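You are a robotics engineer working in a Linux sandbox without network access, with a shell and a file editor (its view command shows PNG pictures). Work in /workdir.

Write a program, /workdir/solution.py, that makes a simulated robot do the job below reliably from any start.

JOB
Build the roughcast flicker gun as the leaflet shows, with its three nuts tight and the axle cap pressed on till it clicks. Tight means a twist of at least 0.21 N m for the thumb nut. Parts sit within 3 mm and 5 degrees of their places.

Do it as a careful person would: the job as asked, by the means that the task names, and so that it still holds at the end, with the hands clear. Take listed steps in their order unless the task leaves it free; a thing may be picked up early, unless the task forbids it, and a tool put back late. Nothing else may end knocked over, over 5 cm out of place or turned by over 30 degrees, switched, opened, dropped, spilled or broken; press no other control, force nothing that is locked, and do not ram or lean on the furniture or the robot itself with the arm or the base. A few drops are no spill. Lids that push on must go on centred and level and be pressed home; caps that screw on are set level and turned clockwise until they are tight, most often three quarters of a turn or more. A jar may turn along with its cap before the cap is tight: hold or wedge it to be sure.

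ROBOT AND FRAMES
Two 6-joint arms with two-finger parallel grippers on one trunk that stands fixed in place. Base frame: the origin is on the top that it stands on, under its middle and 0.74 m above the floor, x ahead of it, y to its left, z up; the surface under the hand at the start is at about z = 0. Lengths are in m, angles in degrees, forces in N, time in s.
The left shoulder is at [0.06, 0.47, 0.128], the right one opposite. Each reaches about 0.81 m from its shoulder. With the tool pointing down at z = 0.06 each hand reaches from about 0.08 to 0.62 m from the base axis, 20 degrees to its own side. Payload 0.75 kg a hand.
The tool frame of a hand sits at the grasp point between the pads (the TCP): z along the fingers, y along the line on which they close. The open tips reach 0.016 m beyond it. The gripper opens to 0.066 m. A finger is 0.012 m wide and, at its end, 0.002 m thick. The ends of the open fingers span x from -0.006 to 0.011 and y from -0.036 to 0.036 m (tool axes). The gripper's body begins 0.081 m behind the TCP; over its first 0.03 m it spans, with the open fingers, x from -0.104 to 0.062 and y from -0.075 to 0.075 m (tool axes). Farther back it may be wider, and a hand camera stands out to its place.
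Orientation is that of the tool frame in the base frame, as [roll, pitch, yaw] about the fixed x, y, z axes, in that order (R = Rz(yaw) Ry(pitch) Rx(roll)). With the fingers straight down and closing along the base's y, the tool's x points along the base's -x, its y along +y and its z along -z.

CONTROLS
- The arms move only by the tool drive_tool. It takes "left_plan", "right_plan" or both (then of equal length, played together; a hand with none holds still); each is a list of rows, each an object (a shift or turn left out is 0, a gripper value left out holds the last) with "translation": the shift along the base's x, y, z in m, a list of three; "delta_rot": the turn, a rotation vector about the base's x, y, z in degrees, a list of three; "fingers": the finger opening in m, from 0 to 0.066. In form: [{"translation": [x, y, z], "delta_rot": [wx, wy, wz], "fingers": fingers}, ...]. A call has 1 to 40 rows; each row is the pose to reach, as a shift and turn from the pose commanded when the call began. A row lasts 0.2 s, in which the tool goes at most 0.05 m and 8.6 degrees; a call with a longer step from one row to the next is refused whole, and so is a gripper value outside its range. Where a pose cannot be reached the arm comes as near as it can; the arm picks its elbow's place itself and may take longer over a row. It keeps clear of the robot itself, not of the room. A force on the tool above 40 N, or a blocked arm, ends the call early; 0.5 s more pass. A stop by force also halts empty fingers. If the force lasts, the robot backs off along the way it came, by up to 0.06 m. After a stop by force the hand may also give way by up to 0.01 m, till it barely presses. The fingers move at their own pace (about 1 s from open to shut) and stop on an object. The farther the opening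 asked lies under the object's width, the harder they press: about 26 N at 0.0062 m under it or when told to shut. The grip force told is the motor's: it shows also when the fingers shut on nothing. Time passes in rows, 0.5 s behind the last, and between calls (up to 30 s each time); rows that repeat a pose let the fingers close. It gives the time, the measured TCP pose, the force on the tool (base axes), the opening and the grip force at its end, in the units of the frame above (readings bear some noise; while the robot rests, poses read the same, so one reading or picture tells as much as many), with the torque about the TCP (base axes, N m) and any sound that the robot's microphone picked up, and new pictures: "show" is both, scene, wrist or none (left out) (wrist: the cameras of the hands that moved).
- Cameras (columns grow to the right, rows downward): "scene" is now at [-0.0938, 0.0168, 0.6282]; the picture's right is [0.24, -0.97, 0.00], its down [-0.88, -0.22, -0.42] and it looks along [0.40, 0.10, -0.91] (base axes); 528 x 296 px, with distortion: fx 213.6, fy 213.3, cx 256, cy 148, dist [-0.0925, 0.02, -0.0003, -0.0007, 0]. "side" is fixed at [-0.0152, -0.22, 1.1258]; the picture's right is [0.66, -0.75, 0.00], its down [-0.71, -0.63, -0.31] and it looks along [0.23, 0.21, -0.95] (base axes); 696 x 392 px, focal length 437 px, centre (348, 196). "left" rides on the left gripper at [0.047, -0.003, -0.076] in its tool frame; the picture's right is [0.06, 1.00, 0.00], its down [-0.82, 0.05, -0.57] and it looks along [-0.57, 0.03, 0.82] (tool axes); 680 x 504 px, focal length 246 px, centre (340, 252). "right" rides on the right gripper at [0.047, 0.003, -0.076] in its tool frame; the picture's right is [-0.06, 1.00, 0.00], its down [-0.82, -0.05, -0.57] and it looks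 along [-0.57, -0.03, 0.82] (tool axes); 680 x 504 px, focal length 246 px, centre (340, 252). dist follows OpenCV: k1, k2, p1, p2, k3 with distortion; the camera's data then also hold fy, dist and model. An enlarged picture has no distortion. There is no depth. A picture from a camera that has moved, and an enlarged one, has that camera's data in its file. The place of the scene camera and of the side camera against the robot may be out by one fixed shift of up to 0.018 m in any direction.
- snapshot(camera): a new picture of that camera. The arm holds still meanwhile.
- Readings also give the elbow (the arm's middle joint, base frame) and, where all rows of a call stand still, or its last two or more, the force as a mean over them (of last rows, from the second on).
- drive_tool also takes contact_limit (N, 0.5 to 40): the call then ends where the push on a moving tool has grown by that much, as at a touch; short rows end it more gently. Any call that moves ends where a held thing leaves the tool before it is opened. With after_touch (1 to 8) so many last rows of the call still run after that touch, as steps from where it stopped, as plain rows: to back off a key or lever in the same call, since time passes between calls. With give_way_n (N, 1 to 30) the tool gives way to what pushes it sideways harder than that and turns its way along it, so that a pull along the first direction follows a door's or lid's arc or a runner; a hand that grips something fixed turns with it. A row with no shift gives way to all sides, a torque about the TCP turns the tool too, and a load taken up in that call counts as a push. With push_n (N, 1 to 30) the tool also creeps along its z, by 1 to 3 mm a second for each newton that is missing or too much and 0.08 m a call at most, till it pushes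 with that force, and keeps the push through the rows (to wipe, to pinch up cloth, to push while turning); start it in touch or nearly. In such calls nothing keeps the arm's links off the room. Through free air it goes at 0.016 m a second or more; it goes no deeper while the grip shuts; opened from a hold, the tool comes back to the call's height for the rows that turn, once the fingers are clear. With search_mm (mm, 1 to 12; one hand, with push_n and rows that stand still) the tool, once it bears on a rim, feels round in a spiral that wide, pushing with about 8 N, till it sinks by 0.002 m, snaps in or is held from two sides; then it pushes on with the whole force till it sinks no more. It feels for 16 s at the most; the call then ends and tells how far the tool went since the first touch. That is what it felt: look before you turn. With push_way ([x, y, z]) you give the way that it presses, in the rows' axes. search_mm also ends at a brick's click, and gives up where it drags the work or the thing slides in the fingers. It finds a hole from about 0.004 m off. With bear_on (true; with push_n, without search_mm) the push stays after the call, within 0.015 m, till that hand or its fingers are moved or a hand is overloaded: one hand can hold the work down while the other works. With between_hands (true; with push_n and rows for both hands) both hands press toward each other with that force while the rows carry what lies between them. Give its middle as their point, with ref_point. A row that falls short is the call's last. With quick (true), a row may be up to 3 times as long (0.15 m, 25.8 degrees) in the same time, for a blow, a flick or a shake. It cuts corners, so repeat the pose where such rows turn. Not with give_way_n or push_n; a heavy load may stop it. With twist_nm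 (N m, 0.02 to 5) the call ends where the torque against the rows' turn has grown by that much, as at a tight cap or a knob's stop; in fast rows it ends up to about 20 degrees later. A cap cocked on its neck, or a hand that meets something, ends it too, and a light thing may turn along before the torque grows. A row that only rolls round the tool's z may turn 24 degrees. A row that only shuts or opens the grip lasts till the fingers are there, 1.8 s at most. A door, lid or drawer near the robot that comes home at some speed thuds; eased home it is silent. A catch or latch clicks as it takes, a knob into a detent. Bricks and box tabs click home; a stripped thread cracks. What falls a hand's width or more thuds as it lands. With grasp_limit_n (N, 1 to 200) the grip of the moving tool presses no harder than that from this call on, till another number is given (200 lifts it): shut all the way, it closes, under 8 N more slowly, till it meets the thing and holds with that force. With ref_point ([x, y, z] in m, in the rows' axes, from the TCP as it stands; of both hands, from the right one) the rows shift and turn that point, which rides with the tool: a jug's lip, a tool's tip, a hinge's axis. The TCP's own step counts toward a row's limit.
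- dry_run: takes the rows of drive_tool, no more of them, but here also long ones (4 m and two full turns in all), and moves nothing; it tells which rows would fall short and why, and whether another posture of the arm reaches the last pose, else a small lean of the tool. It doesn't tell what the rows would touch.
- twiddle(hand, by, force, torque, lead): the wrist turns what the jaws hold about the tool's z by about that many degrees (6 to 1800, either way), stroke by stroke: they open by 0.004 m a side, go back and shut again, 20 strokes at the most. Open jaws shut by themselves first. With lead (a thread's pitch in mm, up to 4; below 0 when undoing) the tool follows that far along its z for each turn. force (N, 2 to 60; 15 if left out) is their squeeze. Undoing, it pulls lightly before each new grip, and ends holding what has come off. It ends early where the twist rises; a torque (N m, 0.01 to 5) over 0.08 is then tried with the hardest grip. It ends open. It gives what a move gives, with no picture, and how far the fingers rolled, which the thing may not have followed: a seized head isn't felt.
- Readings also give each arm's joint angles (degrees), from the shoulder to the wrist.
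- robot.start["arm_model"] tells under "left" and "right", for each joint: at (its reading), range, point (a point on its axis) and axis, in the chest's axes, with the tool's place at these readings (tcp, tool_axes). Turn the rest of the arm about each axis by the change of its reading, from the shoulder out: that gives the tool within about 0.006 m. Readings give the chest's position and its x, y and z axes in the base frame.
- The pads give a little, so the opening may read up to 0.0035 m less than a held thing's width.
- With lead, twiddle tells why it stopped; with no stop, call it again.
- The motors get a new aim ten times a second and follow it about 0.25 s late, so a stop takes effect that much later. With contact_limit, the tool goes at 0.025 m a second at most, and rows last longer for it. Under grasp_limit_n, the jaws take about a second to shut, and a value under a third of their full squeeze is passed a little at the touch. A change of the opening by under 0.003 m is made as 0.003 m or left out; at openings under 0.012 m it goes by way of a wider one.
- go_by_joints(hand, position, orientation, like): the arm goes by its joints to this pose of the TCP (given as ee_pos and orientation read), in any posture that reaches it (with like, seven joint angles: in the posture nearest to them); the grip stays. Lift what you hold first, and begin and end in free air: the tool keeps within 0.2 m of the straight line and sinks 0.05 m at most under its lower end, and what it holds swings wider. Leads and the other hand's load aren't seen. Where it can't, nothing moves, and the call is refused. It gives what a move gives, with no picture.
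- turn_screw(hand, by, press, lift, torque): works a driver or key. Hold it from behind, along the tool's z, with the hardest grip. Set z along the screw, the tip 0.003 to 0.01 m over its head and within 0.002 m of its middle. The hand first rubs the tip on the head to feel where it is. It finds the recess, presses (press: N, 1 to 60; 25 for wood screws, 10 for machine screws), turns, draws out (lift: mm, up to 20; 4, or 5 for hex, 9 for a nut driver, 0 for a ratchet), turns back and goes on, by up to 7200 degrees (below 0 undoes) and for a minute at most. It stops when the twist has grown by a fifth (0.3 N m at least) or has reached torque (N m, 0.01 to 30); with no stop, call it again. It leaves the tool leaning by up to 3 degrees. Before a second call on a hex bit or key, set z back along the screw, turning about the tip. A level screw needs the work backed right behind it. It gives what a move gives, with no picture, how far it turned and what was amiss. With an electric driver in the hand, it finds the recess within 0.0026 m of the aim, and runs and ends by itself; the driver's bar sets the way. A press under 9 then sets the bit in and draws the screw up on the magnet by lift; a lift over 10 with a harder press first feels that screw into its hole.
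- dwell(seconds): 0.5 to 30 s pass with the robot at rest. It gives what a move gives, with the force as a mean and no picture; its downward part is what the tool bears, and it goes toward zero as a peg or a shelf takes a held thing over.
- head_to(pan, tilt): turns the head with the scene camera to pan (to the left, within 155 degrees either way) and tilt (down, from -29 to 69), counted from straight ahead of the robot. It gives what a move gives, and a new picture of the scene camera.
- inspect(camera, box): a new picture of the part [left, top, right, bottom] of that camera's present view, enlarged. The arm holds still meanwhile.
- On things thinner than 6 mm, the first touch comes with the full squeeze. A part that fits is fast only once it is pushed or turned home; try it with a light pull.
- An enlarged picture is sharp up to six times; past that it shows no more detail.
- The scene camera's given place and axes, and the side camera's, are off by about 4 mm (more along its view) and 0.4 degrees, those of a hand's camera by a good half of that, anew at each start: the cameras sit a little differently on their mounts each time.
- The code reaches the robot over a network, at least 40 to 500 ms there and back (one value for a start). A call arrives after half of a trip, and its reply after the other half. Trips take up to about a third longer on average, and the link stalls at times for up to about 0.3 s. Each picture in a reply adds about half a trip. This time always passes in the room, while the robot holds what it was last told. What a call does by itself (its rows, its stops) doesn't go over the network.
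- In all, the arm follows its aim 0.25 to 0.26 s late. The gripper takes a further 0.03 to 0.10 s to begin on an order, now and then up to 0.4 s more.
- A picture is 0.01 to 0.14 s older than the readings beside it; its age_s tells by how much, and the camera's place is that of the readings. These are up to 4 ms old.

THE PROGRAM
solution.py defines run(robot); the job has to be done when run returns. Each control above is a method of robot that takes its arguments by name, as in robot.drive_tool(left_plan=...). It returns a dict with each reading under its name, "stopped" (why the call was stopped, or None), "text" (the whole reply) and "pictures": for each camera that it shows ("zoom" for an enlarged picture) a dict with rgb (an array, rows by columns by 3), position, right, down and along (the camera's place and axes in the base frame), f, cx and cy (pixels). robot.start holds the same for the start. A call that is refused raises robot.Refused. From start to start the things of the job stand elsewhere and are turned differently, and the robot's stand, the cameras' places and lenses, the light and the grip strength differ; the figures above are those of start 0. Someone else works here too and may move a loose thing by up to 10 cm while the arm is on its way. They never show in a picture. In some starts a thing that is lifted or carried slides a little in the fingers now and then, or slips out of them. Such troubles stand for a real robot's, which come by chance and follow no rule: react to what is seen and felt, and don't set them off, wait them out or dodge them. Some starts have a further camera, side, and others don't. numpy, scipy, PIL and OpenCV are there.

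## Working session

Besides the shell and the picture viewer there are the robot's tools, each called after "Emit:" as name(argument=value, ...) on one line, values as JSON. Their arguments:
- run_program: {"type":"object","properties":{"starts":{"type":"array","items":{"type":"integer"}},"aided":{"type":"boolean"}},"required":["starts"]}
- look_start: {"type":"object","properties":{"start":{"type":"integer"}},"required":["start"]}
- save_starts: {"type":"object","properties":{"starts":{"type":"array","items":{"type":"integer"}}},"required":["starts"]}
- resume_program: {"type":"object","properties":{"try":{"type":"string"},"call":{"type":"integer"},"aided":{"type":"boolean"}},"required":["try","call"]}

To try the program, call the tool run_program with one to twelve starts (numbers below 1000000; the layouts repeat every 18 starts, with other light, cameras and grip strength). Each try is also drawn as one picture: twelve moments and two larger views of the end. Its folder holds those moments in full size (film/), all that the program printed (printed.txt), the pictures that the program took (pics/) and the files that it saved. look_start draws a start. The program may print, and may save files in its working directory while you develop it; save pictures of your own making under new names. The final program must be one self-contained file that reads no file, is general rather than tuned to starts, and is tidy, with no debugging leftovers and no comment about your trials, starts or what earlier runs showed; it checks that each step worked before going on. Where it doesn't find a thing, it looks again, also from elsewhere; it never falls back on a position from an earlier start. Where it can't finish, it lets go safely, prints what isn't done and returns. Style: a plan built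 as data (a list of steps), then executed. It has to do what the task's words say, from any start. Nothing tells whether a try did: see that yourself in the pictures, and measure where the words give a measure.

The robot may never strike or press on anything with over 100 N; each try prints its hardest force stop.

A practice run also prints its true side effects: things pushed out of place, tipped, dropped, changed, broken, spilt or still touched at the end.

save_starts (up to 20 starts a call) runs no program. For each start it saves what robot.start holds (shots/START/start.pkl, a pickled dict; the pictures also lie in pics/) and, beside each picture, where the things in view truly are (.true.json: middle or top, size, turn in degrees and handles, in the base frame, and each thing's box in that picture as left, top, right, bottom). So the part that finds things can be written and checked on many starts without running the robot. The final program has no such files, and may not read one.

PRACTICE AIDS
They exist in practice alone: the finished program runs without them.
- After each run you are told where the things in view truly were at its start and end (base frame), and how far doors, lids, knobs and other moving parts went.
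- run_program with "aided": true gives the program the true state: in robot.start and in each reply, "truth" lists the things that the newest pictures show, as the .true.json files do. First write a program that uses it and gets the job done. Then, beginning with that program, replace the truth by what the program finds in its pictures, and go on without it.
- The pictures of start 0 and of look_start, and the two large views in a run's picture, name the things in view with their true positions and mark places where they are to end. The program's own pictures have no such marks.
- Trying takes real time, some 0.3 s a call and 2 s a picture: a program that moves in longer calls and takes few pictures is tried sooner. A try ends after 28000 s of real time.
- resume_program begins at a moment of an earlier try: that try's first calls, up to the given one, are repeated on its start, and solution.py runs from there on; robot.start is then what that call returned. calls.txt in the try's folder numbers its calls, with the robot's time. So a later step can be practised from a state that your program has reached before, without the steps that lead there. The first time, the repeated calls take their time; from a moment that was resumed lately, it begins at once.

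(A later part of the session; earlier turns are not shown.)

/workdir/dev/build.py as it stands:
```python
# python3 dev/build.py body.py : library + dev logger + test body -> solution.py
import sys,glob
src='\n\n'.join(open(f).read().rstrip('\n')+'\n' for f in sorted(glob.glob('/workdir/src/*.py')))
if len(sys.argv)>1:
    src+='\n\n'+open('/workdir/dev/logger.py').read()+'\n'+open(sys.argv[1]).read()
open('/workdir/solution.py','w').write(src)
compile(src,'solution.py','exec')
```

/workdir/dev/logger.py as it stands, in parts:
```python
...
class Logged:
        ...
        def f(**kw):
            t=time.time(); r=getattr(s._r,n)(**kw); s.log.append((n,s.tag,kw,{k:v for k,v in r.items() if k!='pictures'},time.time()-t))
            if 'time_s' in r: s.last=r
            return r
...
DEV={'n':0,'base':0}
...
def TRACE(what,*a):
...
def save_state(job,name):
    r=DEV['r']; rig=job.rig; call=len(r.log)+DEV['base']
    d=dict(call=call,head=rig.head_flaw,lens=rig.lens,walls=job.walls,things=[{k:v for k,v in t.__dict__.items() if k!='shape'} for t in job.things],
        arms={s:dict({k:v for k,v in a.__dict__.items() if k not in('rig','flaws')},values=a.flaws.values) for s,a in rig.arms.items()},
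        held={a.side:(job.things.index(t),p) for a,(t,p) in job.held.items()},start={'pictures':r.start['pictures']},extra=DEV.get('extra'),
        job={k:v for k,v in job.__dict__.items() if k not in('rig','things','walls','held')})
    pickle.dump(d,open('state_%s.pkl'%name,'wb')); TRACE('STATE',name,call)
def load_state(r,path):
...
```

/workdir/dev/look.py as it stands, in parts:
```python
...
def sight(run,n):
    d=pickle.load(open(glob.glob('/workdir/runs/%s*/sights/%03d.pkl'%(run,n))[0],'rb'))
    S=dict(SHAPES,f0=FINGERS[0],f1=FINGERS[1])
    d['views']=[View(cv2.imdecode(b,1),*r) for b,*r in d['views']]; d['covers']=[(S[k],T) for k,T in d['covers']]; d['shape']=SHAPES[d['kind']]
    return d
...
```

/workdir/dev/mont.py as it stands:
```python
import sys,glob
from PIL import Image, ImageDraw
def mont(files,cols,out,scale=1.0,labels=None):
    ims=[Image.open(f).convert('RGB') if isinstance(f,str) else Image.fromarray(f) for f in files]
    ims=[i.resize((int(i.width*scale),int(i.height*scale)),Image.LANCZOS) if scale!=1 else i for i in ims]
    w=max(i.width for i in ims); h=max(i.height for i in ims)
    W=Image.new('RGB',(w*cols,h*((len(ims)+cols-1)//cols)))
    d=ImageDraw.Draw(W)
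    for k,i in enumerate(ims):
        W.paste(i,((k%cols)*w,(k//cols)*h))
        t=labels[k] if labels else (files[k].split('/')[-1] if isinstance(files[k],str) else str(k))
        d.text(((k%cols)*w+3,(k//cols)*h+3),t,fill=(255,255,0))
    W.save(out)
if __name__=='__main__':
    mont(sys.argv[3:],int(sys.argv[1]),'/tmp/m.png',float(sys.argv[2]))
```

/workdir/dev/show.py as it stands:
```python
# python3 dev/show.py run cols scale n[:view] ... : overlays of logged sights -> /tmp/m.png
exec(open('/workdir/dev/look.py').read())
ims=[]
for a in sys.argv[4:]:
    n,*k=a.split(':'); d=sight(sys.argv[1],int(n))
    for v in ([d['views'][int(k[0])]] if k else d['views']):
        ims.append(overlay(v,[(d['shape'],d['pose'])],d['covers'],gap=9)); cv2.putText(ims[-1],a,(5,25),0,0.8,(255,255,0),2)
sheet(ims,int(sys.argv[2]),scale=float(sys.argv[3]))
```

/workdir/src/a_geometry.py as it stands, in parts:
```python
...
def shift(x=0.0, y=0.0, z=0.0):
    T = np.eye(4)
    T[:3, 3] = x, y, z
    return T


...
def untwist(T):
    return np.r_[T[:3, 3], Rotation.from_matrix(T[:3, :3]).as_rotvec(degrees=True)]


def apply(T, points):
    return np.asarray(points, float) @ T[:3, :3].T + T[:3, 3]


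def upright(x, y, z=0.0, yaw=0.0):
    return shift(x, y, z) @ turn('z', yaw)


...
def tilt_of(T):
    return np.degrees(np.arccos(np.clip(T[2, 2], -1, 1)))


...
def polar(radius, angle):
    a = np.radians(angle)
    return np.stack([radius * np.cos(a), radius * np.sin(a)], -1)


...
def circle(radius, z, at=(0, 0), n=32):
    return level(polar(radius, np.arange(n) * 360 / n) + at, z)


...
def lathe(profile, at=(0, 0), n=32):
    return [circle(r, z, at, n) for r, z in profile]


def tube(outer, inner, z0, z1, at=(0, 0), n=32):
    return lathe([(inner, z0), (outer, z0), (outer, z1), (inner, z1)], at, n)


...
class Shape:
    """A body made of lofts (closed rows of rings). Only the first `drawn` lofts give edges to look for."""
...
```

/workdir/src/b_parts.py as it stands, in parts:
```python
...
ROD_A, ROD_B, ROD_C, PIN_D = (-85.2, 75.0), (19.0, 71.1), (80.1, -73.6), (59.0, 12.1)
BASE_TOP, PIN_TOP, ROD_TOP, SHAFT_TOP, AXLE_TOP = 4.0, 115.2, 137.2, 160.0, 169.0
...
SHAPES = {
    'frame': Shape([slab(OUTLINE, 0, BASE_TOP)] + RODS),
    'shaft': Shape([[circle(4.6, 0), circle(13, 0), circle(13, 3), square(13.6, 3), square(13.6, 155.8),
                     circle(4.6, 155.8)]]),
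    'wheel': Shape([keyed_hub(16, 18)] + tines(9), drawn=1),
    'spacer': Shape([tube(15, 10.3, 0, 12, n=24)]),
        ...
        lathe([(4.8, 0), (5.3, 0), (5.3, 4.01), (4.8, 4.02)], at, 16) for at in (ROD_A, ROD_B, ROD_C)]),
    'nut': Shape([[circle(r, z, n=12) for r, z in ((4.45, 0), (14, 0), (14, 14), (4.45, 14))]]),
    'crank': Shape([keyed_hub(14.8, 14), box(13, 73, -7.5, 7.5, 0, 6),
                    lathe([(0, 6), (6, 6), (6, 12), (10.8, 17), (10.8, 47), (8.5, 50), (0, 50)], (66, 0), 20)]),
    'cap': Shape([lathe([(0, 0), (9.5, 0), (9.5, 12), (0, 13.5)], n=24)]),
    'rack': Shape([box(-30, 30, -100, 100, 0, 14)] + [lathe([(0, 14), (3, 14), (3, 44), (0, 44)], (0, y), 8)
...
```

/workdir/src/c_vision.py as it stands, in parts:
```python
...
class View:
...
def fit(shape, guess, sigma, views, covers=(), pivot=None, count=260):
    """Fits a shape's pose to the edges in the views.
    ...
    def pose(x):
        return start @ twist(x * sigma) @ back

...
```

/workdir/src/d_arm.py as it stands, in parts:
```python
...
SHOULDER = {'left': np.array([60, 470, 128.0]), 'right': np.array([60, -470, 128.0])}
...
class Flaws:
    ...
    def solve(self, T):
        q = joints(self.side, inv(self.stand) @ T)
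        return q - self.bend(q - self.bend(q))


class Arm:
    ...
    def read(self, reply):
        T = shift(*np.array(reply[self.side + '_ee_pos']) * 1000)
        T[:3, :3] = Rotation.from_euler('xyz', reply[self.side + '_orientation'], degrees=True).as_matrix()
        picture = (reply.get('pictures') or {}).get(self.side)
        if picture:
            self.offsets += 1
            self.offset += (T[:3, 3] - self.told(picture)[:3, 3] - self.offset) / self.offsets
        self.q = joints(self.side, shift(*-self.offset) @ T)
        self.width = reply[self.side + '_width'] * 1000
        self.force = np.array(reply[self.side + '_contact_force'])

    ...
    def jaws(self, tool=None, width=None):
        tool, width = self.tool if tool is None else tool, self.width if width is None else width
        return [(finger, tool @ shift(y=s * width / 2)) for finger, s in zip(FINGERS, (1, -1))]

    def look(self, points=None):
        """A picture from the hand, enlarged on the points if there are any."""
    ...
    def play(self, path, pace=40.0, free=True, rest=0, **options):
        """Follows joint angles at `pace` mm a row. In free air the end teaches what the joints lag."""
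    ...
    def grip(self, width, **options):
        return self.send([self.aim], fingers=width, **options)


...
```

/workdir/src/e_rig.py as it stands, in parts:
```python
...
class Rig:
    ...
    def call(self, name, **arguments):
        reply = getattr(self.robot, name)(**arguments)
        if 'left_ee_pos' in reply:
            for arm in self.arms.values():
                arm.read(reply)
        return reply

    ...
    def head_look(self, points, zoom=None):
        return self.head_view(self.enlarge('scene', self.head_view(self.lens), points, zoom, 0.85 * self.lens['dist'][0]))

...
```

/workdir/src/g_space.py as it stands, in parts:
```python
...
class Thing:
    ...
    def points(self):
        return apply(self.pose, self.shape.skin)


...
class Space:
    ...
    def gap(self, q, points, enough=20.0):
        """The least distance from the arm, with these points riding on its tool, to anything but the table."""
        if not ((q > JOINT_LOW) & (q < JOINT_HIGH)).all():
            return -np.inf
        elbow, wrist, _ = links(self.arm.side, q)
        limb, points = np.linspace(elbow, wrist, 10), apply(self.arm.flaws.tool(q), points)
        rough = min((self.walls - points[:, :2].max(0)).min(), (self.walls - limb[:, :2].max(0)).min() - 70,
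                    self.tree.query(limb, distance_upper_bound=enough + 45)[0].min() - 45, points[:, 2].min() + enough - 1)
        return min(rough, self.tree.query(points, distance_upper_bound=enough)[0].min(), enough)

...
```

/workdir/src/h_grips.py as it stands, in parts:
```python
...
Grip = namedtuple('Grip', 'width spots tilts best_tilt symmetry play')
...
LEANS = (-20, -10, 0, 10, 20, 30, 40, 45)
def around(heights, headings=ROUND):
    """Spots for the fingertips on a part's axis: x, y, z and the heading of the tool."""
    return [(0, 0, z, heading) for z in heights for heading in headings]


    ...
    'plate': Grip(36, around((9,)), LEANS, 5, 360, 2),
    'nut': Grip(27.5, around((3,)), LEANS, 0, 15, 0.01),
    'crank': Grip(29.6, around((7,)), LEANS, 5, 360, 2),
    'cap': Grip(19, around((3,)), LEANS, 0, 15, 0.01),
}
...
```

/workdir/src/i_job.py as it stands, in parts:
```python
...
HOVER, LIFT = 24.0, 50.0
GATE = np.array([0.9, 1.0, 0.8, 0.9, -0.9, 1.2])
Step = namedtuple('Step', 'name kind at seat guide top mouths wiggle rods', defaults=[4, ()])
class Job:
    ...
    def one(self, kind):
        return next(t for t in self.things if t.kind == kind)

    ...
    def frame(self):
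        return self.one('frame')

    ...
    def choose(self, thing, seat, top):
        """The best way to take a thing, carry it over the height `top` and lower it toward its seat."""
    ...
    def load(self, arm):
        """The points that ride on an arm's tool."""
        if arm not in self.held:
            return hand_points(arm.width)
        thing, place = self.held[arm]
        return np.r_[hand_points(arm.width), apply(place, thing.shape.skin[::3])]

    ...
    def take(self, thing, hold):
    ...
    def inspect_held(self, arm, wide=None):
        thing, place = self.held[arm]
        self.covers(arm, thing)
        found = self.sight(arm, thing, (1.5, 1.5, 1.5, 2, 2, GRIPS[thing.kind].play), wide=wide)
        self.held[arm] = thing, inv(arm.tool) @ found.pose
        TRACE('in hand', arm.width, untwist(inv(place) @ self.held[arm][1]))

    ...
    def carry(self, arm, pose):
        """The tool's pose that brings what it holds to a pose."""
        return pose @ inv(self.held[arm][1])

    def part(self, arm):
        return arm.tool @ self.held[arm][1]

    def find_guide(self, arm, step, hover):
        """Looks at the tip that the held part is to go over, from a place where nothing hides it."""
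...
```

Emit:
resume_program(try="016_start5", call=383, aided=true)

```text
start 5: the program ran to its end; ended at 687 s after 25 calls; force stops 0; side effects: none; picture: runs/020_start5/film.png
truly, at the start (base frame, m): flicker gun frame middle [0.357, 0.043, 0.085], turned -85.0 degrees; square shaft middle [0.315, 0.46, 0.092], turned -90.0 degrees; spring comb wheel middle [0.226, 0.229, 0.009], turned -88.0 degrees; nylon spacer middle [0.342, -0.471, 0.006], turned -41.0 degrees; spring comb wheel middle [0.097, 0.266, 0.009], turned -1.0 degrees; nylon spacer middle [0.08, -0.261, 0.006], turned -97.0 degrees; spring comb wheel middle [0.238, -0.145, 0.009], turned -99.0 degrees; nylon spacer middle [0.424, -0.358, 0.006], turned 70.0 degrees; spring comb wheel middle [0.264, -0.286, 0.009], turned -91.0 degrees; flicker bar middle [0.38, 0.46, 0.07], turned -90.0 degrees; wooden carrying handle middle [0.301, 0.353, 0.056], turned -158.0 degrees; curved hood middle [0.412, -0.161, 0.056], turned -89.0 degrees; upper side plate middle [0.428, 0.277, 0.013], turned -90.0 degrees; crank middle [0.498, 0.023, 0.025], turned -88.0 degrees; thumb nut middle [0.137, 0.169, 0.007], turned -35.0 degrees; thumb nut middle [0.194, 0.05, 0.007], turned -61.0 degrees
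truly, at the end (base frame, m): flicker gun frame middle [0.357, 0.043, 0.085], turned -85.0 degrees; square shaft middle [0.354, 0.038, 0.082], turned 177.0 degrees; flicker bar middle [0.372, -0.02, 0.06], turned -161.0 degrees; wooden carrying handle middle [0.422, 0.128, 0.06], turned -174.0 degrees; curved hood middle [0.354, 0.028, 0.06], turned -85.0 degrees; upper side plate middle [0.358, 0.043, 0.13], turned -85.0 degrees; crank middle [0.498, 0.023, 0.025], turned -88.0 degrees; thumb nut middle [0.137, 0.169, 0.007], turned -35.0 degrees; thumb nut middle [0.194, 0.05, 0.007], turned -61.0 degrees; thumb nut middle [0.096, -0.002, 0.007], turned -148.0 degrees; axle cap middle [0.103, -0.154, 0.008], turned 118.0 degrees; long plaster leaf middle [0.305, -0.56, 0.01], turned 0.0 degrees; long plaster leaf middle [0.305, -0.63, 0.01], turned 0.0 degrees
wall 19 cpu 5 calls 25
```

```bash
cd /workdir; cat runs/020_start5/trace.txt | cut -c1-220; python3 dev/show.py 020 3 0.7 $(ls runs/020_start5/sights | sed 's/^0*//;s/.pkl/:-1/')
```

```text
388 654s sight#1 nut <138.2 170.5 0.2 y-34.9 t0.0> d [ 0.1  1.9  0.2  0.  -0.   0.1] sc 0.64 seen 1.01 sp [0.09 0.08 0.17]
391 658s sight#2 nut <138.3 169.7 0.7 y-34.8 t0.0> d [ 0.5 -0.6  0.5  0.   0.   0.1] sc 0.76 seen 1.01 sp [0.02 0.02 0.11]
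392 663s no the left arm was stopped: stopped in row 18 (left hand): the arm was blocked (upper arm on something outside); the commanded pose is now the measured one
399 678s sight#3 cap <105.9 -154.1 0.3 y-12.5 t0.0> d [  3.8   0.5   0.3  -0.   -0.  -12.5] sc 0.39 seen 1.00 sp [0.06 0.15 0.28]
402 682s sight#4 cap <105.0 -154.0 0.7 y-11.9 t0.0> d [-1.  -0.1  0.4  0.   0.   0.6] sc 0.42 seen 1.00 sp [0.06 0.41 0.26]
405 685s sight#5 cap <104.0 -154.1 1.0 y-9.5 t0.0> d [-0.9 -0.3  0.2 -0.   0.   2.4] sc 0.35 seen 1.00 sp [0.08 0.62 0.27]
406 685s sight#6 cap <105.2 -153.1 1.0 y-10.3 t0.0> d [ 1.   1.2  0.   0.   0.  -0.8] sc 0.55 seen 1.01 sp [0.11 0.09 0.1 ]
407 685s sight#7 nut <137.7 169.4 0.7 y-35.1 t0.0> d [-0.3 -0.6  0.   0.  -0.  -0.3] sc 0.73 seen 1.01 sp [0.08 0.09 0.1 ]
408 685s sight#8 crank <496.4 55.1 0.0 y-85.8 t0.0> d [-1.3 -0.5  0.  -0.  -0.   2.2] sc 0.14 seen 0.98 sp [0.25 0.38 0.1 ]
```

View /tmp/m.png

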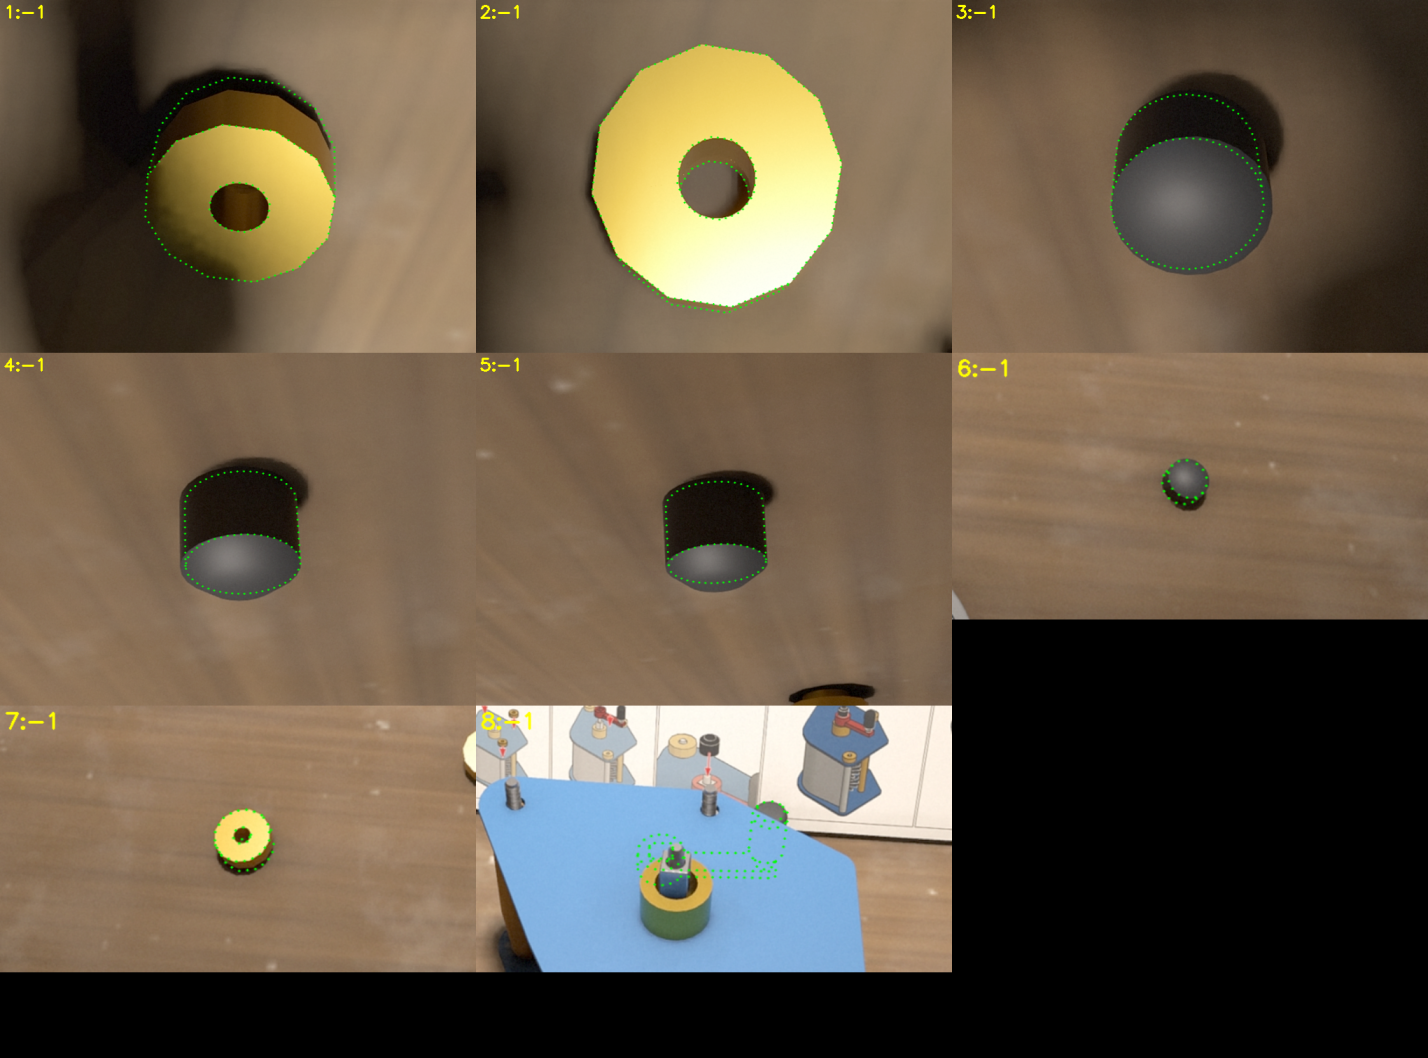

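```bash
cd /workdir; cat > /tmp/t.py <<'E'
exec(open('/workdir/dev/look.py').read())
_,log=pickle.load(open('runs/020_start5/log.pkl','rb'))
for n,t,kw,rp,dt in log:
    if rp.get('stopped'): print(rp['left_elbow'],rp['left_joint angles'],rp['left_ee_pos'],rp['left_contact_force'])
for foot,rf in [(2,8),(2.5,8),(3,8),(3.5,8),(4,8),(3,10),(3,11.5)]:
  for r in (14,):
    sh=Shape([[circle(a,z,n=12) for a,z in ((4.45,foot),(r,foot),(r,14),(4.45,14))],tube(rf,4.45,0,foot,n=12)]); o=[]
    for run,n in (('019',1),('019',2),('019',5),('020',1),('020',2),('020',7)):
        d=sight(run,n); f=fit(sh,d['pose'],(1,1,2,1,1,8),d['views'],d['covers']); o.append('%.2f z%.1f t%.1f'%(f.score,f.pose[2,3],tilt_of(f.pose)))
    print(foot,rf,r,o)
for r,h,top in [(10,12,16),(10,12.5,16),(10,13,16),(10,14,16),(10.3,12.5,16),(9.8,12.5,16),(10,13,17),(10,12,15),(10,13,15)]:
    sh=Shape([lathe([(0,0),(r,0),(r,h),(0.6*r,h+(top-h)*0.65),(0,top)],n=24)]); o=[]
    for n in (3,4,5,6):
        d=sight('020',n); g=d['pose'].copy(); g[2,3]=0.3; f=fit(sh,g,(2,2,0.3,.1,.1,0.01),d['views'],d['covers']); o.append('%.2f %s'%(f.score,f.pose[:3,3].round(1)))
    print(r,h,top,o)
E
python3 /tmp/t.py
```

```text
[0.0471, 0.5228, 0.4291] [75.8, -21.4, 0.0, 144.5, -0.6, 40.0, -3.3] [0.1239, 0.2224, 0.0745] [-0.3, 2.2, -1.9]
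2 8 14 ['0.57 z0.3 t0.2', '0.48 z48.0 t1.8', '0.44 z135.9 t2.6', '0.62 z0.2 t0.2', '0.69 z0.7 t0.7', '0.73 z0.7 t1.1']
2.5 8 14 ['0.59 z-0.2 t0.9', '0.45 z48.2 t2.1', '0.54 z136.4 t1.1', '0.62 z0.1 t0.2', '0.69 z0.7 t0.5', '0.73 z0.7 t1.0']
3 8 14 ['0.62 z-0.1 t0.9', '0.50 z48.7 t1.4', '0.62 z137.0 t0.6', '0.63 z-0.2 t0.5', '0.71 z0.7 t0.3', '0.74 z0.8 t0.8']
3.5 8 14 ['0.63 z0.1 t0.4', '0.54 z49.1 t0.6', '0.58 z137.4 t0.7', '0.71 z-0.3 t0.7', '0.71 z0.7 t0.2', '0.74 z1.1 t0.6']
4 8 14 ['0.64 z0.3 t0.1', '0.66 z49.7 t0.7', '0.59 z137.8 t0.5', '0.73 z0.2 t0.1', '0.71 z0.8 t0.1', '0.74 z1.4 t0.4']
3 10 14 ['0.62 z-0.1 t0.9', '0.50 z48.7 t1.4', '0.49 z136.8 t1.5', '0.63 z-0.2 t0.5', '0.70 z0.7 t0.3', '0.74 z0.8 t0.9']
3 11.5 14 ['0.62 z-0.1 t0.8', '0.48 z48.6 t1.7', '0.50 z136.8 t1.3', '0.63 z-0.2 t0.5', '0.70 z0.7 t0.3', '0.74 z0.8 t0.9']
10 12 16 ['0.68 [ 105.4 -154.     1. ]', '0.63 [ 105.5 -153.5    0.7]', '0.60 [ 104.5 -152.6    0.6]', '0.80 [ 105.6 -153.8    0.3]']
10 12.5 16 ['0.74 [ 105.4 -154.1    0.7]', '0.65 [ 105.5 -153.8    0.4]', '0.60 [ 104.4 -153.     0.3]', '0.81 [ 105.5 -153.7    0.3]']
10 13 16 ['0.78 [ 105.3 -154.1    0.2]', '0.75 [ 105.4 -153.9   -0. ]', '0.71 [ 104.3 -153.3   -0.1]', '0.81 [ 105.4 -153.7    0.3]']
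10 14 16 ['0.67 [ 105.3 -154.4   -0.4]', '0.61 [ 105.2 -154.9   -0.5]', '0.54 [ 104.  -155.1   -0.3]', '0.79 [ 105.1 -153.5    0.3]']
10.3 12.5 16 ['0.51 [ 105.2 -153.7    0. ]', '0.49 [ 105.2 -153.4    0.2]', '0.47 [ 104.7 -152.9    0.3]', '0.71 [ 105.5 -153.9    0.2]']
9.8 12.5 16 ['0.52 [ 105.5 -154.4    0.6]', '0.58 [ 105.3 -155.1    1. ]', '0.57 [ 104.1 -155.     1. ]', '0.75 [ 105.5 -153.6    0.4]']
10 13 17 ['0.78 [ 105.3 -154.1    0.2]', '0.76 [ 105.4 -153.9   -0. ]', '0.72 [ 104.3 -153.4   -0.1]', '0.81 [ 105.4 -153.7    0.3]']
10 12 15 ['0.69 [ 105.4 -154.     0.9]', '0.63 [ 105.5 -153.5    0.7]', '0.59 [ 104.5 -152.6    0.6]', '0.80 [ 105.6 -153.8    0.3]']
10 13 15 ['0.78 [ 105.3 -154.1    0.2]', '0.75 [ 105.4 -153.9   -0.1]', '0.70 [ 104.3 -153.3   -0.1]', '0.81 [ 105.4 -153.7    0.3]']
```

View /workdir/runs/020_start5/film.png

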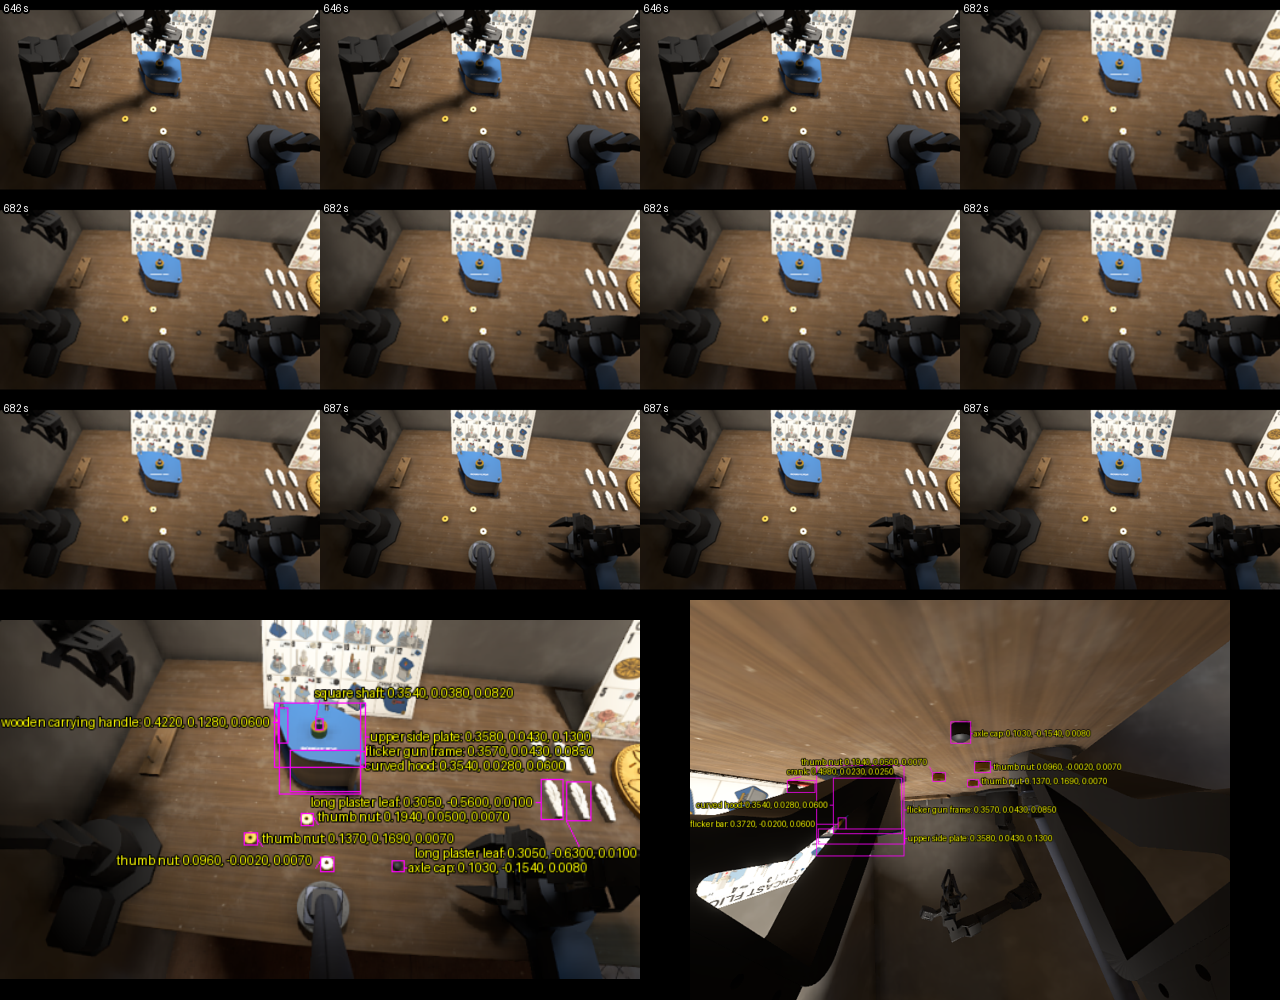

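```bash
cd /workdir; python3 - <<'E'
s=open('src/b_parts.py').read()
s=s.replace("""    'nut': Shape([[circle(r, z, n=12) for r, z in ((4.45, 0), (14, 0), (14, 14), (4.45, 14))]]),""","""    'nut': Shape([tube(14, 4.45, 4, 14, n=12), tube(8, 4.45, 0, 4, n=12)], drawn=1),
    'tip': Shape([lathe([(0, 121), (4, 121), (4, ROD_TOP - 1.8), (3.05, ROD_TOP), (0, ROD_TOP)], n=16)]),""")
s=s.replace("lathe([(0, 0), (9.5, 0), (9.5, 12), (0, 13.5)], n=24)","lathe([(0, 0), (10, 0), (10, 13), (6, 15), (0, 16)], n=24)")
open('src/b_parts.py','w').write(s)
s=open('src/d_arm.py').read()
open('src/d_arm.py','w').write(s)
s=open('src/g_space.py').read()
s=s.replace("""        rough = min((self.walls - points[:, :2].max(0)).min(), (self.walls - limb[:, :2].max(0)).min() - 70,""",
"""        corner = SHOULDER[self.arm.side][:2] + polar(300 * np.sin(np.radians(q[1])), q[0])
        rough = min((self.walls - points[:, :2].max(0)).min(), (self.walls - np.r_[limb[:, :2], [corner]].max(0)).min() - 40,""")
open('src/g_space.py','w').write(s)
s=open('src/h_grips.py').read()
s=s.replace("'nut': Grip(27.5, around((3,)), LEANS, 0, 15, 0.01)","'nut': Grip(27, around((4.2,), range(15, 360, 30)), (0,), 0, 30, 3)")
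s=s.replace("'cap': Grip(19,","'cap': Grip(20,")
open('src/h_grips.py','w').write(s)
E
cat > /tmp/body.py <<'E'
def go(r):
    job=load_state(r,'/workdir/runs/016_start5/state_s11.pkl'); arm=job.rig.arms['left']
    nut=[t for t in job.things if t.kind=='nut'][0]
    step=Step('nut A','nut',ROD_A,121,'frame',ROD_TOP,[ROD_TOP])
    hold,cost=job.choose(nut,job.seat(step),step.top); TRACE('==',job.note)
    hold=hold._replace(grip=hold.grip@shift(2.5,0,0))
    job.take(nut,hold)
    TRACE('place',untwist(job.held[arm][1]))
    tip=Thing('tip',job.frame.pose@shift(*ROD_A)); job.things.append(tip); frame=job.frame; job.things.remove(frame)
    seat=frame.pose@upright(*ROD_A,121,hold.spin)
    job.find_guide(arm, Step('','nut',(0,0),121,'tip',ROD_TOP,[ROD_TOP]), job.carry(arm, shift(z=step.top + HOVER - step.seat) @ seat))
    job.things.remove(tip); job.things.append(frame)
    seat[:2,3]=apply(tip.pose,(0,0,ROD_TOP))[:2]; mouth=shift(z=ROD_TOP-121)@seat
    def at(z): return arm.flaws.solve(job.carry(arm, shift(z=z) @ mouth))
    def rep(w,reply=None): TRACE(w,untwist(inv(mouth)@job.part(arm)),arm.force,arm.width,arm.q,reply and reply['stopped'],reply and reply.get('heard'))
    arm.play([at(16)-GATE,at(16),at(12),at(8)]); rep('above')
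    save_state(job,'nut_above')
    for z in (3,-1,-4,-7,-10):
        rp=arm.play([at(z)],free=False); rep('z%d'%z,rp)
    rp=arm.play([at(-8) + (0, 0, 0, 0, 0, 5 * s) for s in (1, -1, 1, -1, 0)], free=False); rep('wig',rp)
    job.inspect_held(arm)
    DEV['extra']=mouth
    save_state(job,'nut_on')
    for k in range(1,5):
        rp=arm.play([at(-8) + (0, 0, 0, 0, 0, 30 * k)], free=False); rep('turn',rp); TRACE('tq',np.array(rp['left_ft_torque']))
    job.inspect_held(arm)
    save_state(job,'nut_turned')
E
python3 dev/build.py /tmp/body.py
```

```text
(no output)
```

Emit:
resume_program(try="016_start5", call=383, aided=true)

```text
start 5: the program ran to its end; ended at 687 s after 30 calls; force stops 0; side effects: fg nut0 is still touched; picture: runs/021_start5/film.png
truly, at the start (base frame, m): flicker gun frame middle [0.357, 0.043, 0.085], turned -85.0 degrees; square shaft middle [0.315, 0.46, 0.092], turned -90.0 degrees; spring comb wheel middle [0.226, 0.229, 0.009], turned -88.0 degrees; nylon spacer middle [0.342, -0.471, 0.006], turned -41.0 degrees; spring comb wheel middle [0.097, 0.266, 0.009], turned -1.0 degrees; nylon spacer middle [0.08, -0.261, 0.006], turned -97.0 degrees; spring comb wheel middle [0.238, -0.145, 0.009], turned -99.0 degrees; nylon spacer middle [0.424, -0.358, 0.006], turned 70.0 degrees; spring comb wheel middle [0.264, -0.286, 0.009], turned -91.0 degrees; flicker bar middle [0.38, 0.46, 0.07], turned -90.0 degrees; wooden carrying handle middle [0.301, 0.353, 0.056], turned -158.0 degrees; curved hood middle [0.412, -0.161, 0.056], turned -89.0 degrees; upper side plate middle [0.428, 0.277, 0.013], turned -90.0 degrees; crank middle [0.498, 0.023, 0.025], turned -88.0 degrees; thumb nut middle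 [0.137, 0.169, 0.007], turned -35.0 degrees; thumb nut middle [0.194, 0.05, 0.007], turned -61.0 degrees
truly, at the end (base frame, m): flicker gun frame middle [0.357, 0.043, 0.085], turned -85.0 degrees; square shaft middle [0.354, 0.038, 0.082], turned 177.0 degrees; spring comb wheel middle [0.354, 0.038, 0.016], turned -93.0 degrees; spring comb wheel middle [0.354, 0.038, 0.046], turned -93.0 degrees; nylon spacer middle [0.354, 0.037, 0.031], turned -31.0 degrees; flicker bar middle [0.372, -0.02, 0.06], turned -161.0 degrees; wooden carrying handle middle [0.422, 0.128, 0.06], turned -174.0 degrees; curved hood middle [0.354, 0.028, 0.06], turned -85.0 degrees; upper side plate middle [0.358, 0.043, 0.13], turned -85.0 degrees; crank middle [0.498, 0.023, 0.025], turned -88.0 degrees; thumb nut middle [0.422, 0.129, 0.135], turned -115.0 degrees; thumb nut middle [0.194, 0.05, 0.007], turned -61.0 degrees; thumb nut middle [0.096, -0.002, 0.007], turned -148.0 degrees; axle cap middle [0.103, -0.154, 0.008], turned 118.0 degrees; flicker gun leaflet middle [0.626, -0.005, 0.133], turned -90.0 degrees; long plaster leaf middle [0.305, -0.56, 0.01], turned 0.0 degrees
wall 43 cpu 6 calls 30
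```

```bash
cd /workdir; cat runs/021_start5/trace.txt | cut -c1-220;  python3 dev/show.py 021 3 0.7 2:1 4:1 5:1 6:1 6:0
```

```text
383 646s == (left (0 0 4.20 315) (0 0 4.20 45) 0 0.00 0.00 0.00 0.00)
388 654s sight#1 nut <138.3 169.9 0.3 y-34.8 t0.2> d [ 0.5  1.4  0.3 -0.  -0.1  0.2] sc 0.68 seen 1.01 sp [0.04 0.04 0.14]
390 657s at grip [ 0.22  0.39 -0.56  0.02  0.14  0.22]
391 658s shut 27.00 [ 0.39  0.63 -0.07  0.03  0.04  0.31]
394 660s sight#2 nut <139.8 169.0 49.9 y-34.9 t0.4> d [ 0.3  0.5 -0.1  0.3  0.1  0. ] sc 0.73 seen 0.99 sp [0.04 0.04 0.08]
394 660s in hand 27.00 [ 0.29  0.55 -0.2   0.28  0.08  0.02]
394 660s place [  -0.22   -0.02   20.47  -69.31 -165.98    0.38]
397 669s sight#3 nut <424.7 111.0 161.7 y5.0 t0.3> d [ 0.  -0.   0.1  0.2  0.1  0. ] sc 0.75 seen 1.01 sp [0.04 0.04 0.08]
397 669s in hand 27.00 [-0.07  0.09  0.08  0.23  0.06  0.02]
398 669s sight#4 tip <423.4 129.7 1.0 y-84.2 t0.1> d [-0.2  0.1  0.7  0.1  0.1  0.9] sc 0.76 seen 1.01 sp [0.05 0.1  0.33]
399 672s above [ 0.52 -0.23  3.49  0.21  0.22  0.07] [ 2.7 -2.7  1.4] 27.00 [-43.49  29.02  61.11   0.5   89.86   1.21] None None
399 672s STATE nut_above 399
400 673s z3 [ 0.31  0.02 -0.31  0.28  0.28  0.08] [ 3.2 -3.8  1.6] 27.00 [-43.49  29.05  61.8    0.5   89.25   1.2 ] None None
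401 674s z-1 [ 0.11  0.48 -5.41  0.36  0.35  0.1 ] [ 3.2 -3.6  1.2] 27.00 [-43.47  29.06  62.75   0.5   88.38   1.21] None None
402 674s z-4 [-0.2   0.41 -8.42  0.36  0.35  0.1 ] [ 5.1 -5.5  5.5] 27.00 [-43.51  29.05  63.34   0.5   87.8    1.17] None None
403 675s z-7 [-0.16  0.49 -8.42  0.28  0.28  0.11] [ 2.5 -4.4  7. ] 27.00 [-43.5   28.95  63.51   0.5   87.63   1.18] None None
404 676s z-10 [-0.12  0.44 -8.42  0.13  0.15  0.01] [ 1.8 -2.1  9.3] 27.00 [-43.49  28.78  63.78   0.5   87.32   1.28] None None
405 678s wig [-0.08  0.34 -8.42  0.12  0.02  0.31] [-2.4  1.2 -0.1] 27.00 [-43.54  28.72  63.89   0.6   87.18   0.93] None None
407 678s sight#5 nut <423.0 129.8 129.2 y5.3 t0.3> d [ 0.   0.1  0.   0.2 -0.2  0.1] sc 0.78 seen 0.96 sp [0.04 0.04 0.08]
407 678s in hand 27.00 [ 0.01  0.06  0.02  0.23 -0.18  0.14]
407 678s STATE nut_on 407
408 681s turn [  0.07   0.48  -8.48   0.12  -0.31 -29.95] [-0.6 -0.6  3. ] 27.00 [-43.41  28.72  63.9    0.34  87.17  31.48] None None
408 681s tq [ 0.15 -0.06  0.1 ]
409 683s turn [  0.19   0.43  -8.67  -0.26  -0.65 -59.84] [ 0.6 -0.8  1.7] 27.00 [-43.27  28.66  64.04   0.06  86.99  61.53] None None
409 683s tq [0.16 0.01 0.07]
410 684s turn [  0.46   0.19  -8.57  -0.3   -1.17 -89.44] [ 2.  -3.2  4. ] 27.00 [-43.28  28.67  64.01   0.09  86.92  91.12] None None
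410 684s tq [0.1  0.32 0.1 ]
411 686s turn [   0.55    0.07   -8.77   -0.26   -1.76 -119.63] [-1.3  1.4 -0.6] 27.00 [-43.29  28.58  64.19   0.13  86.68 121.3 ] None None
411 686s tq [0.11 0.08 0.09]
413 686s sight#6 nut <423.4 129.9 128.8 y-114.8 t0.4> d [-0.2 -0.2  0.1 -0.9  1.2 -0.1] sc 0.78 seen 0.96 sp [0.04 0.04 0.08]
413 686s in hand 27.00 [-0.18 -0.17  0.14 -0.93  1.23 -0.05]
413 686s STATE nut_turned 413
```

View /tmp/m.png

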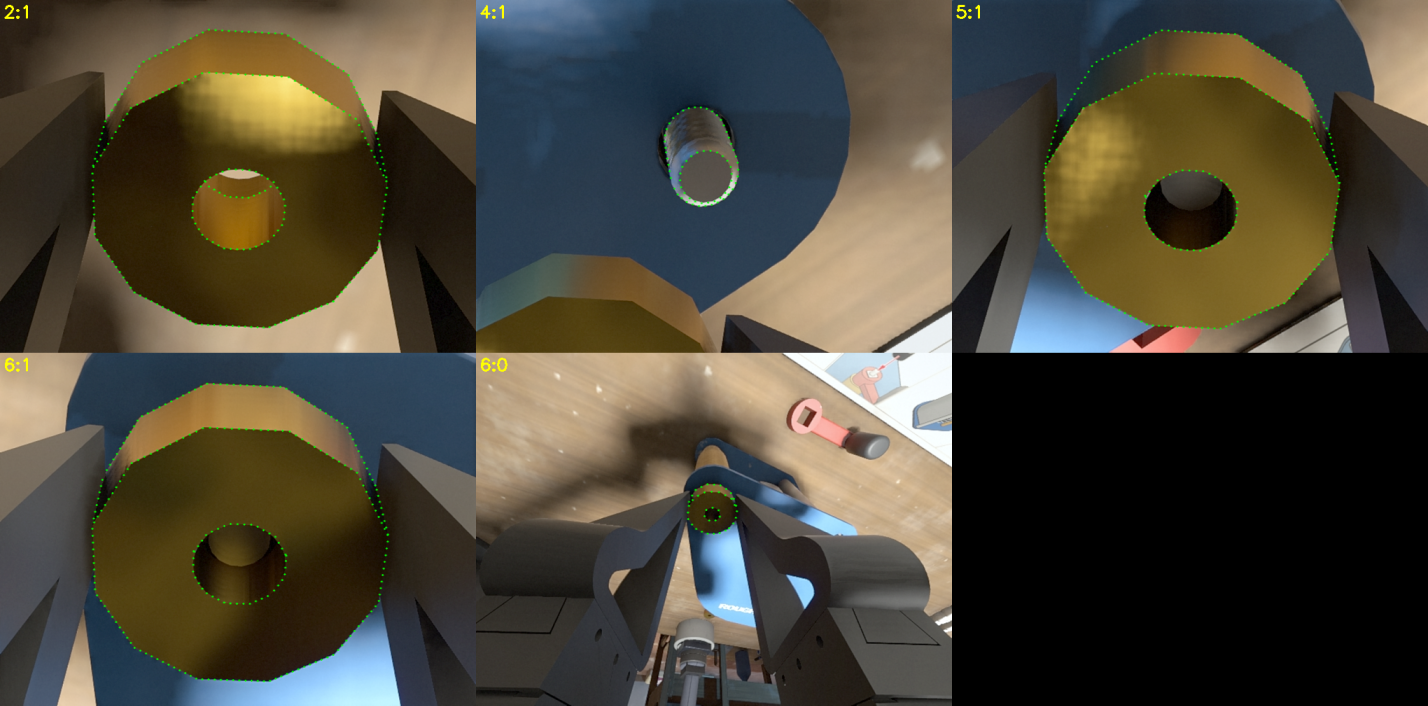

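```bash
cd /workdir; cat > /tmp/body.py <<'E'
def go(r):
    job=load_state(r,'/workdir/runs/021_start5/state_nut_on.pkl'); arm=job.rig.arms['left']; mouth=DEV['extra']; nut=job.held[arm][0]
    def rep(w,reply=None): TRACE(w,untwist(inv(mouth)@job.part(arm)),arm.force,arm.width,arm.q,{k:v for k,v in reply.items() if not k.startswith(('left','right','chest','head ','text','pictures'))})
    for k in range(3):
        rp=job.rig.call('twiddle',hand='left',by=1800,force=15,torque=0.3,lead=1.25); rep('tw',rp)
        v=job.rig.head_look(apply(job.frame.pose@shift(z=117),SHAPES['plate'].hull)); pl=job.one('plate'); TRACE('sight',pl,fit(pl.shape,pl.pose,(3,3,0.3,0.1,0.1,3),[v],arm.jaws()),[v],[])
        held=job.held.pop(arm); nut.pose=upright(423.2,129.8,125); job.sight(arm,nut,(2,2,3,0.3,0.3,9)); job.held[arm]=held
        save_state(job,'tw%d'%k)
E
python3 dev/build.py /tmp/body.py
```

```text
(no output)
```

Emit:
resume_program(try="021_start5", call=407, aided=true)

```text
start 5: the program ran to its end; ended at 905 s after 12 calls; force stops 0; side effects: none; picture: runs/022_start5/film.png
truly, at the start (base frame, m): flicker gun frame middle [0.357, 0.043, 0.085], turned -85.0 degrees; square shaft middle [0.315, 0.46, 0.092], turned -90.0 degrees; spring comb wheel middle [0.226, 0.229, 0.009], turned -88.0 degrees; nylon spacer middle [0.342, -0.471, 0.006], turned -41.0 degrees; spring comb wheel middle [0.097, 0.266, 0.009], turned -1.0 degrees; nylon spacer middle [0.08, -0.261, 0.006], turned -97.0 degrees; spring comb wheel middle [0.238, -0.145, 0.009], turned -99.0 degrees; nylon spacer middle [0.424, -0.358, 0.006], turned 70.0 degrees; spring comb wheel middle [0.264, -0.286, 0.009], turned -91.0 degrees; flicker bar middle [0.38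, 0.46, 0.07], turned -90.0 degrees; wooden carrying handle middle [0.301, 0.353, 0.056], turned -158.0 degrees; curved hood middle [0.412, -0.161, 0.056], turned -89.0 degrees; upper side plate middle [0.428, 0.277, 0.013], turned -90.0 degrees; crank middle [0.498, 0.023, 0.025], turned -88.0 degrees; thumb nut middle [0.137, 0.169, 0.007], turned -35.0 degrees; thumb nut middle [0.194, 0.05, 0.007], turned -61.0 degrees
truly, at the end (base frame, m): flicker gun frame middle [0.357, 0.044, 0.085], turned -84.0 degrees; square shaft middle [0.353, 0.039, 0.082], turned 178.0 degrees; spring comb wheel middle [0.353, 0.039, 0.016], turned -92.0 degrees; spring comb wheel middle [0.353, 0.039, 0.046], turned -92.0 degrees; nylon spacer middle [0.353, 0.038, 0.031], turned -30.0 degrees; wooden carrying handle middle [0.42, 0.13, 0.06], turned -173.0 degrees; curved hood middle [0.353, 0.029, 0.06], turned -84.0 degrees; upper side plate middle [0.358, 0.044, 0.13], turned -84.0 degrees; crank middle [0.498, 0.023, 0.025], turned -88.0 degrees; thumb nut middle [0.42, 0.13, 0.131], turned 102.0 degrees; thumb nut middle [0.194, 0.05, 0.007], turned -61.0 degrees; thumb nut middle [0.096, -0.002, 0.007], turned -148.0 degrees; axle cap middle [0.103, -0.154, 0.008], turned 118.0 degrees; flicker gun leaflet middle [0.626, -0.005, 0.133], turned -90.0 degrees; long plaster leaf middle [0.305, -0.56, 0.01], turned 0.0 degrees; long plaster leaf middle [0.305, -0.63, 0.01], turned 0.0 degrees
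wall 158 cpu 2 calls 12
```

```bash
cd /workdir; cat runs/022_start5/trace.txt | cut -c1-520
```

```text
408 752s tw [  -0.3     0.05   -6.94    0.95   -0.86 -174.06] [ 2.2 -1.3  1.3] 65.50 [-43.94  28.79  63.5    1.42  87.54 175.  ] {'stopped': None, 'time_s': 751.5, 'fingers rolled': 332.0, 'strokes': 5, 'truth': [{'name': 'flicker gun frame', 'centre': [0.357, 0.043, 0.085], 'size': [0.199, 0.182, 0.169], 'yaw': -85.0, 'tilt': 0, 'foot_top_z': [0.0, 0.169]}, {'name': 'square shaft', 'centre': [0.354, 0.038, 0.082], 'size': [0.026, 0.026, 0.156], 'yaw': 177.0, 'tilt': 0, 'foot_top_z': [0.004, 0.16]}, {'name': 'sprin
409 752s sight#1 plate <356.2 38.0 117.2 y-85.2 t0.1> d [-0.1 -0.4 -0.  -0.   0.  -0.1] sc 0.71 seen 0.98 sp [0.09 0.23 0.27]
411 752s sight#2 nut <423.3 129.4 127.8 y5.1 t0.2> d [ 0.1 -0.4  2.8 -0.1 -0.2  5.1] sc 0.79 seen 0.95 sp [0.04 0.03 0.08]
411 752s STATE tw0 411
412 829s tw [ -0.95   0.85  -8.94   0.93  -1.04 -72.95] [ 0.8 -0.5  1.3] 66.10 [-43.85  28.45  64.44   1.22  86.84  73.99] {'stopped': None, 'time_s': 829.4, 'fingers rolled': 555.0, 'strokes': 6, 'truth': [{'name': 'flicker gun frame', 'centre': [0.357, 0.044, 0.085], 'size': [0.199, 0.182, 0.169], 'yaw': -85.0, 'tilt': 0, 'foot_top_z': [0.0, 0.169]}, {'name': 'square shaft', 'centre': [0.353, 0.038, 0.082], 'size': [0.026, 0.026, 0.156], 'yaw': 177.0, 'tilt': 0, 'foot_top_z': [0.004, 0.16]}, {'name': 'spring comb
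413 829s sight#3 plate <355.7 38.5 117.2 y-84.7 t0.1> d [-0.6 -0.8 -0.  -0.  -0.   0.3] sc 0.72 seen 0.97 sp [0.1  0.23 0.27]
415 829s sight#4 nut <422.5 130.5 126.0 y1.0 t0.3> d [-0.7  0.7  1.   0.2 -0.1  1. ] sc 0.81 seen 0.94 sp [0.02 0.04 0.08]
415 829s STATE tw1 415
416 904s tw [  -0.83    2.32   -6.58    1.72   -0.18 -150.75] [ 3.  -3.4  1.3] 60.30 [-44.11  28.56  63.82   2.1   87.74 151.49] {'stopped': None, 'time_s': 903.9, 'fingers rolled': 380.0, 'strokes': 8, 'truth': [{'name': 'flicker gun frame', 'centre': [0.357, 0.044, 0.085], 'size': [0.199, 0.182, 0.169], 'yaw': -84.0, 'tilt': 0, 'foot_top_z': [0.0, 0.169]}, {'name': 'square shaft', 'centre': [0.353, 0.039, 0.082], 'size': [0.026, 0.026, 0.156], 'yaw': 178.0, 'tilt': 0, 'foot_top_z': [0.004, 0.16]}, {'name': 'sprin
417 904s sight#5 plate <355.5 39.0 117.2 y-84.3 t0.1> d [-1.1 -1.  -0.1 -0.  -0.   0.7] sc 0.70 seen 1.00 sp [0.1  0.24 0.27]
419 904s sight#6 nut <421.3 131.4 124.4 y-17.6 t0.2> d [ -1.9   1.6  -0.6   0.1  -0.2 -17.6] sc 0.78 seen 0.97 sp [0.04 0.02 0.09]
419 904s STATE tw2 419
```

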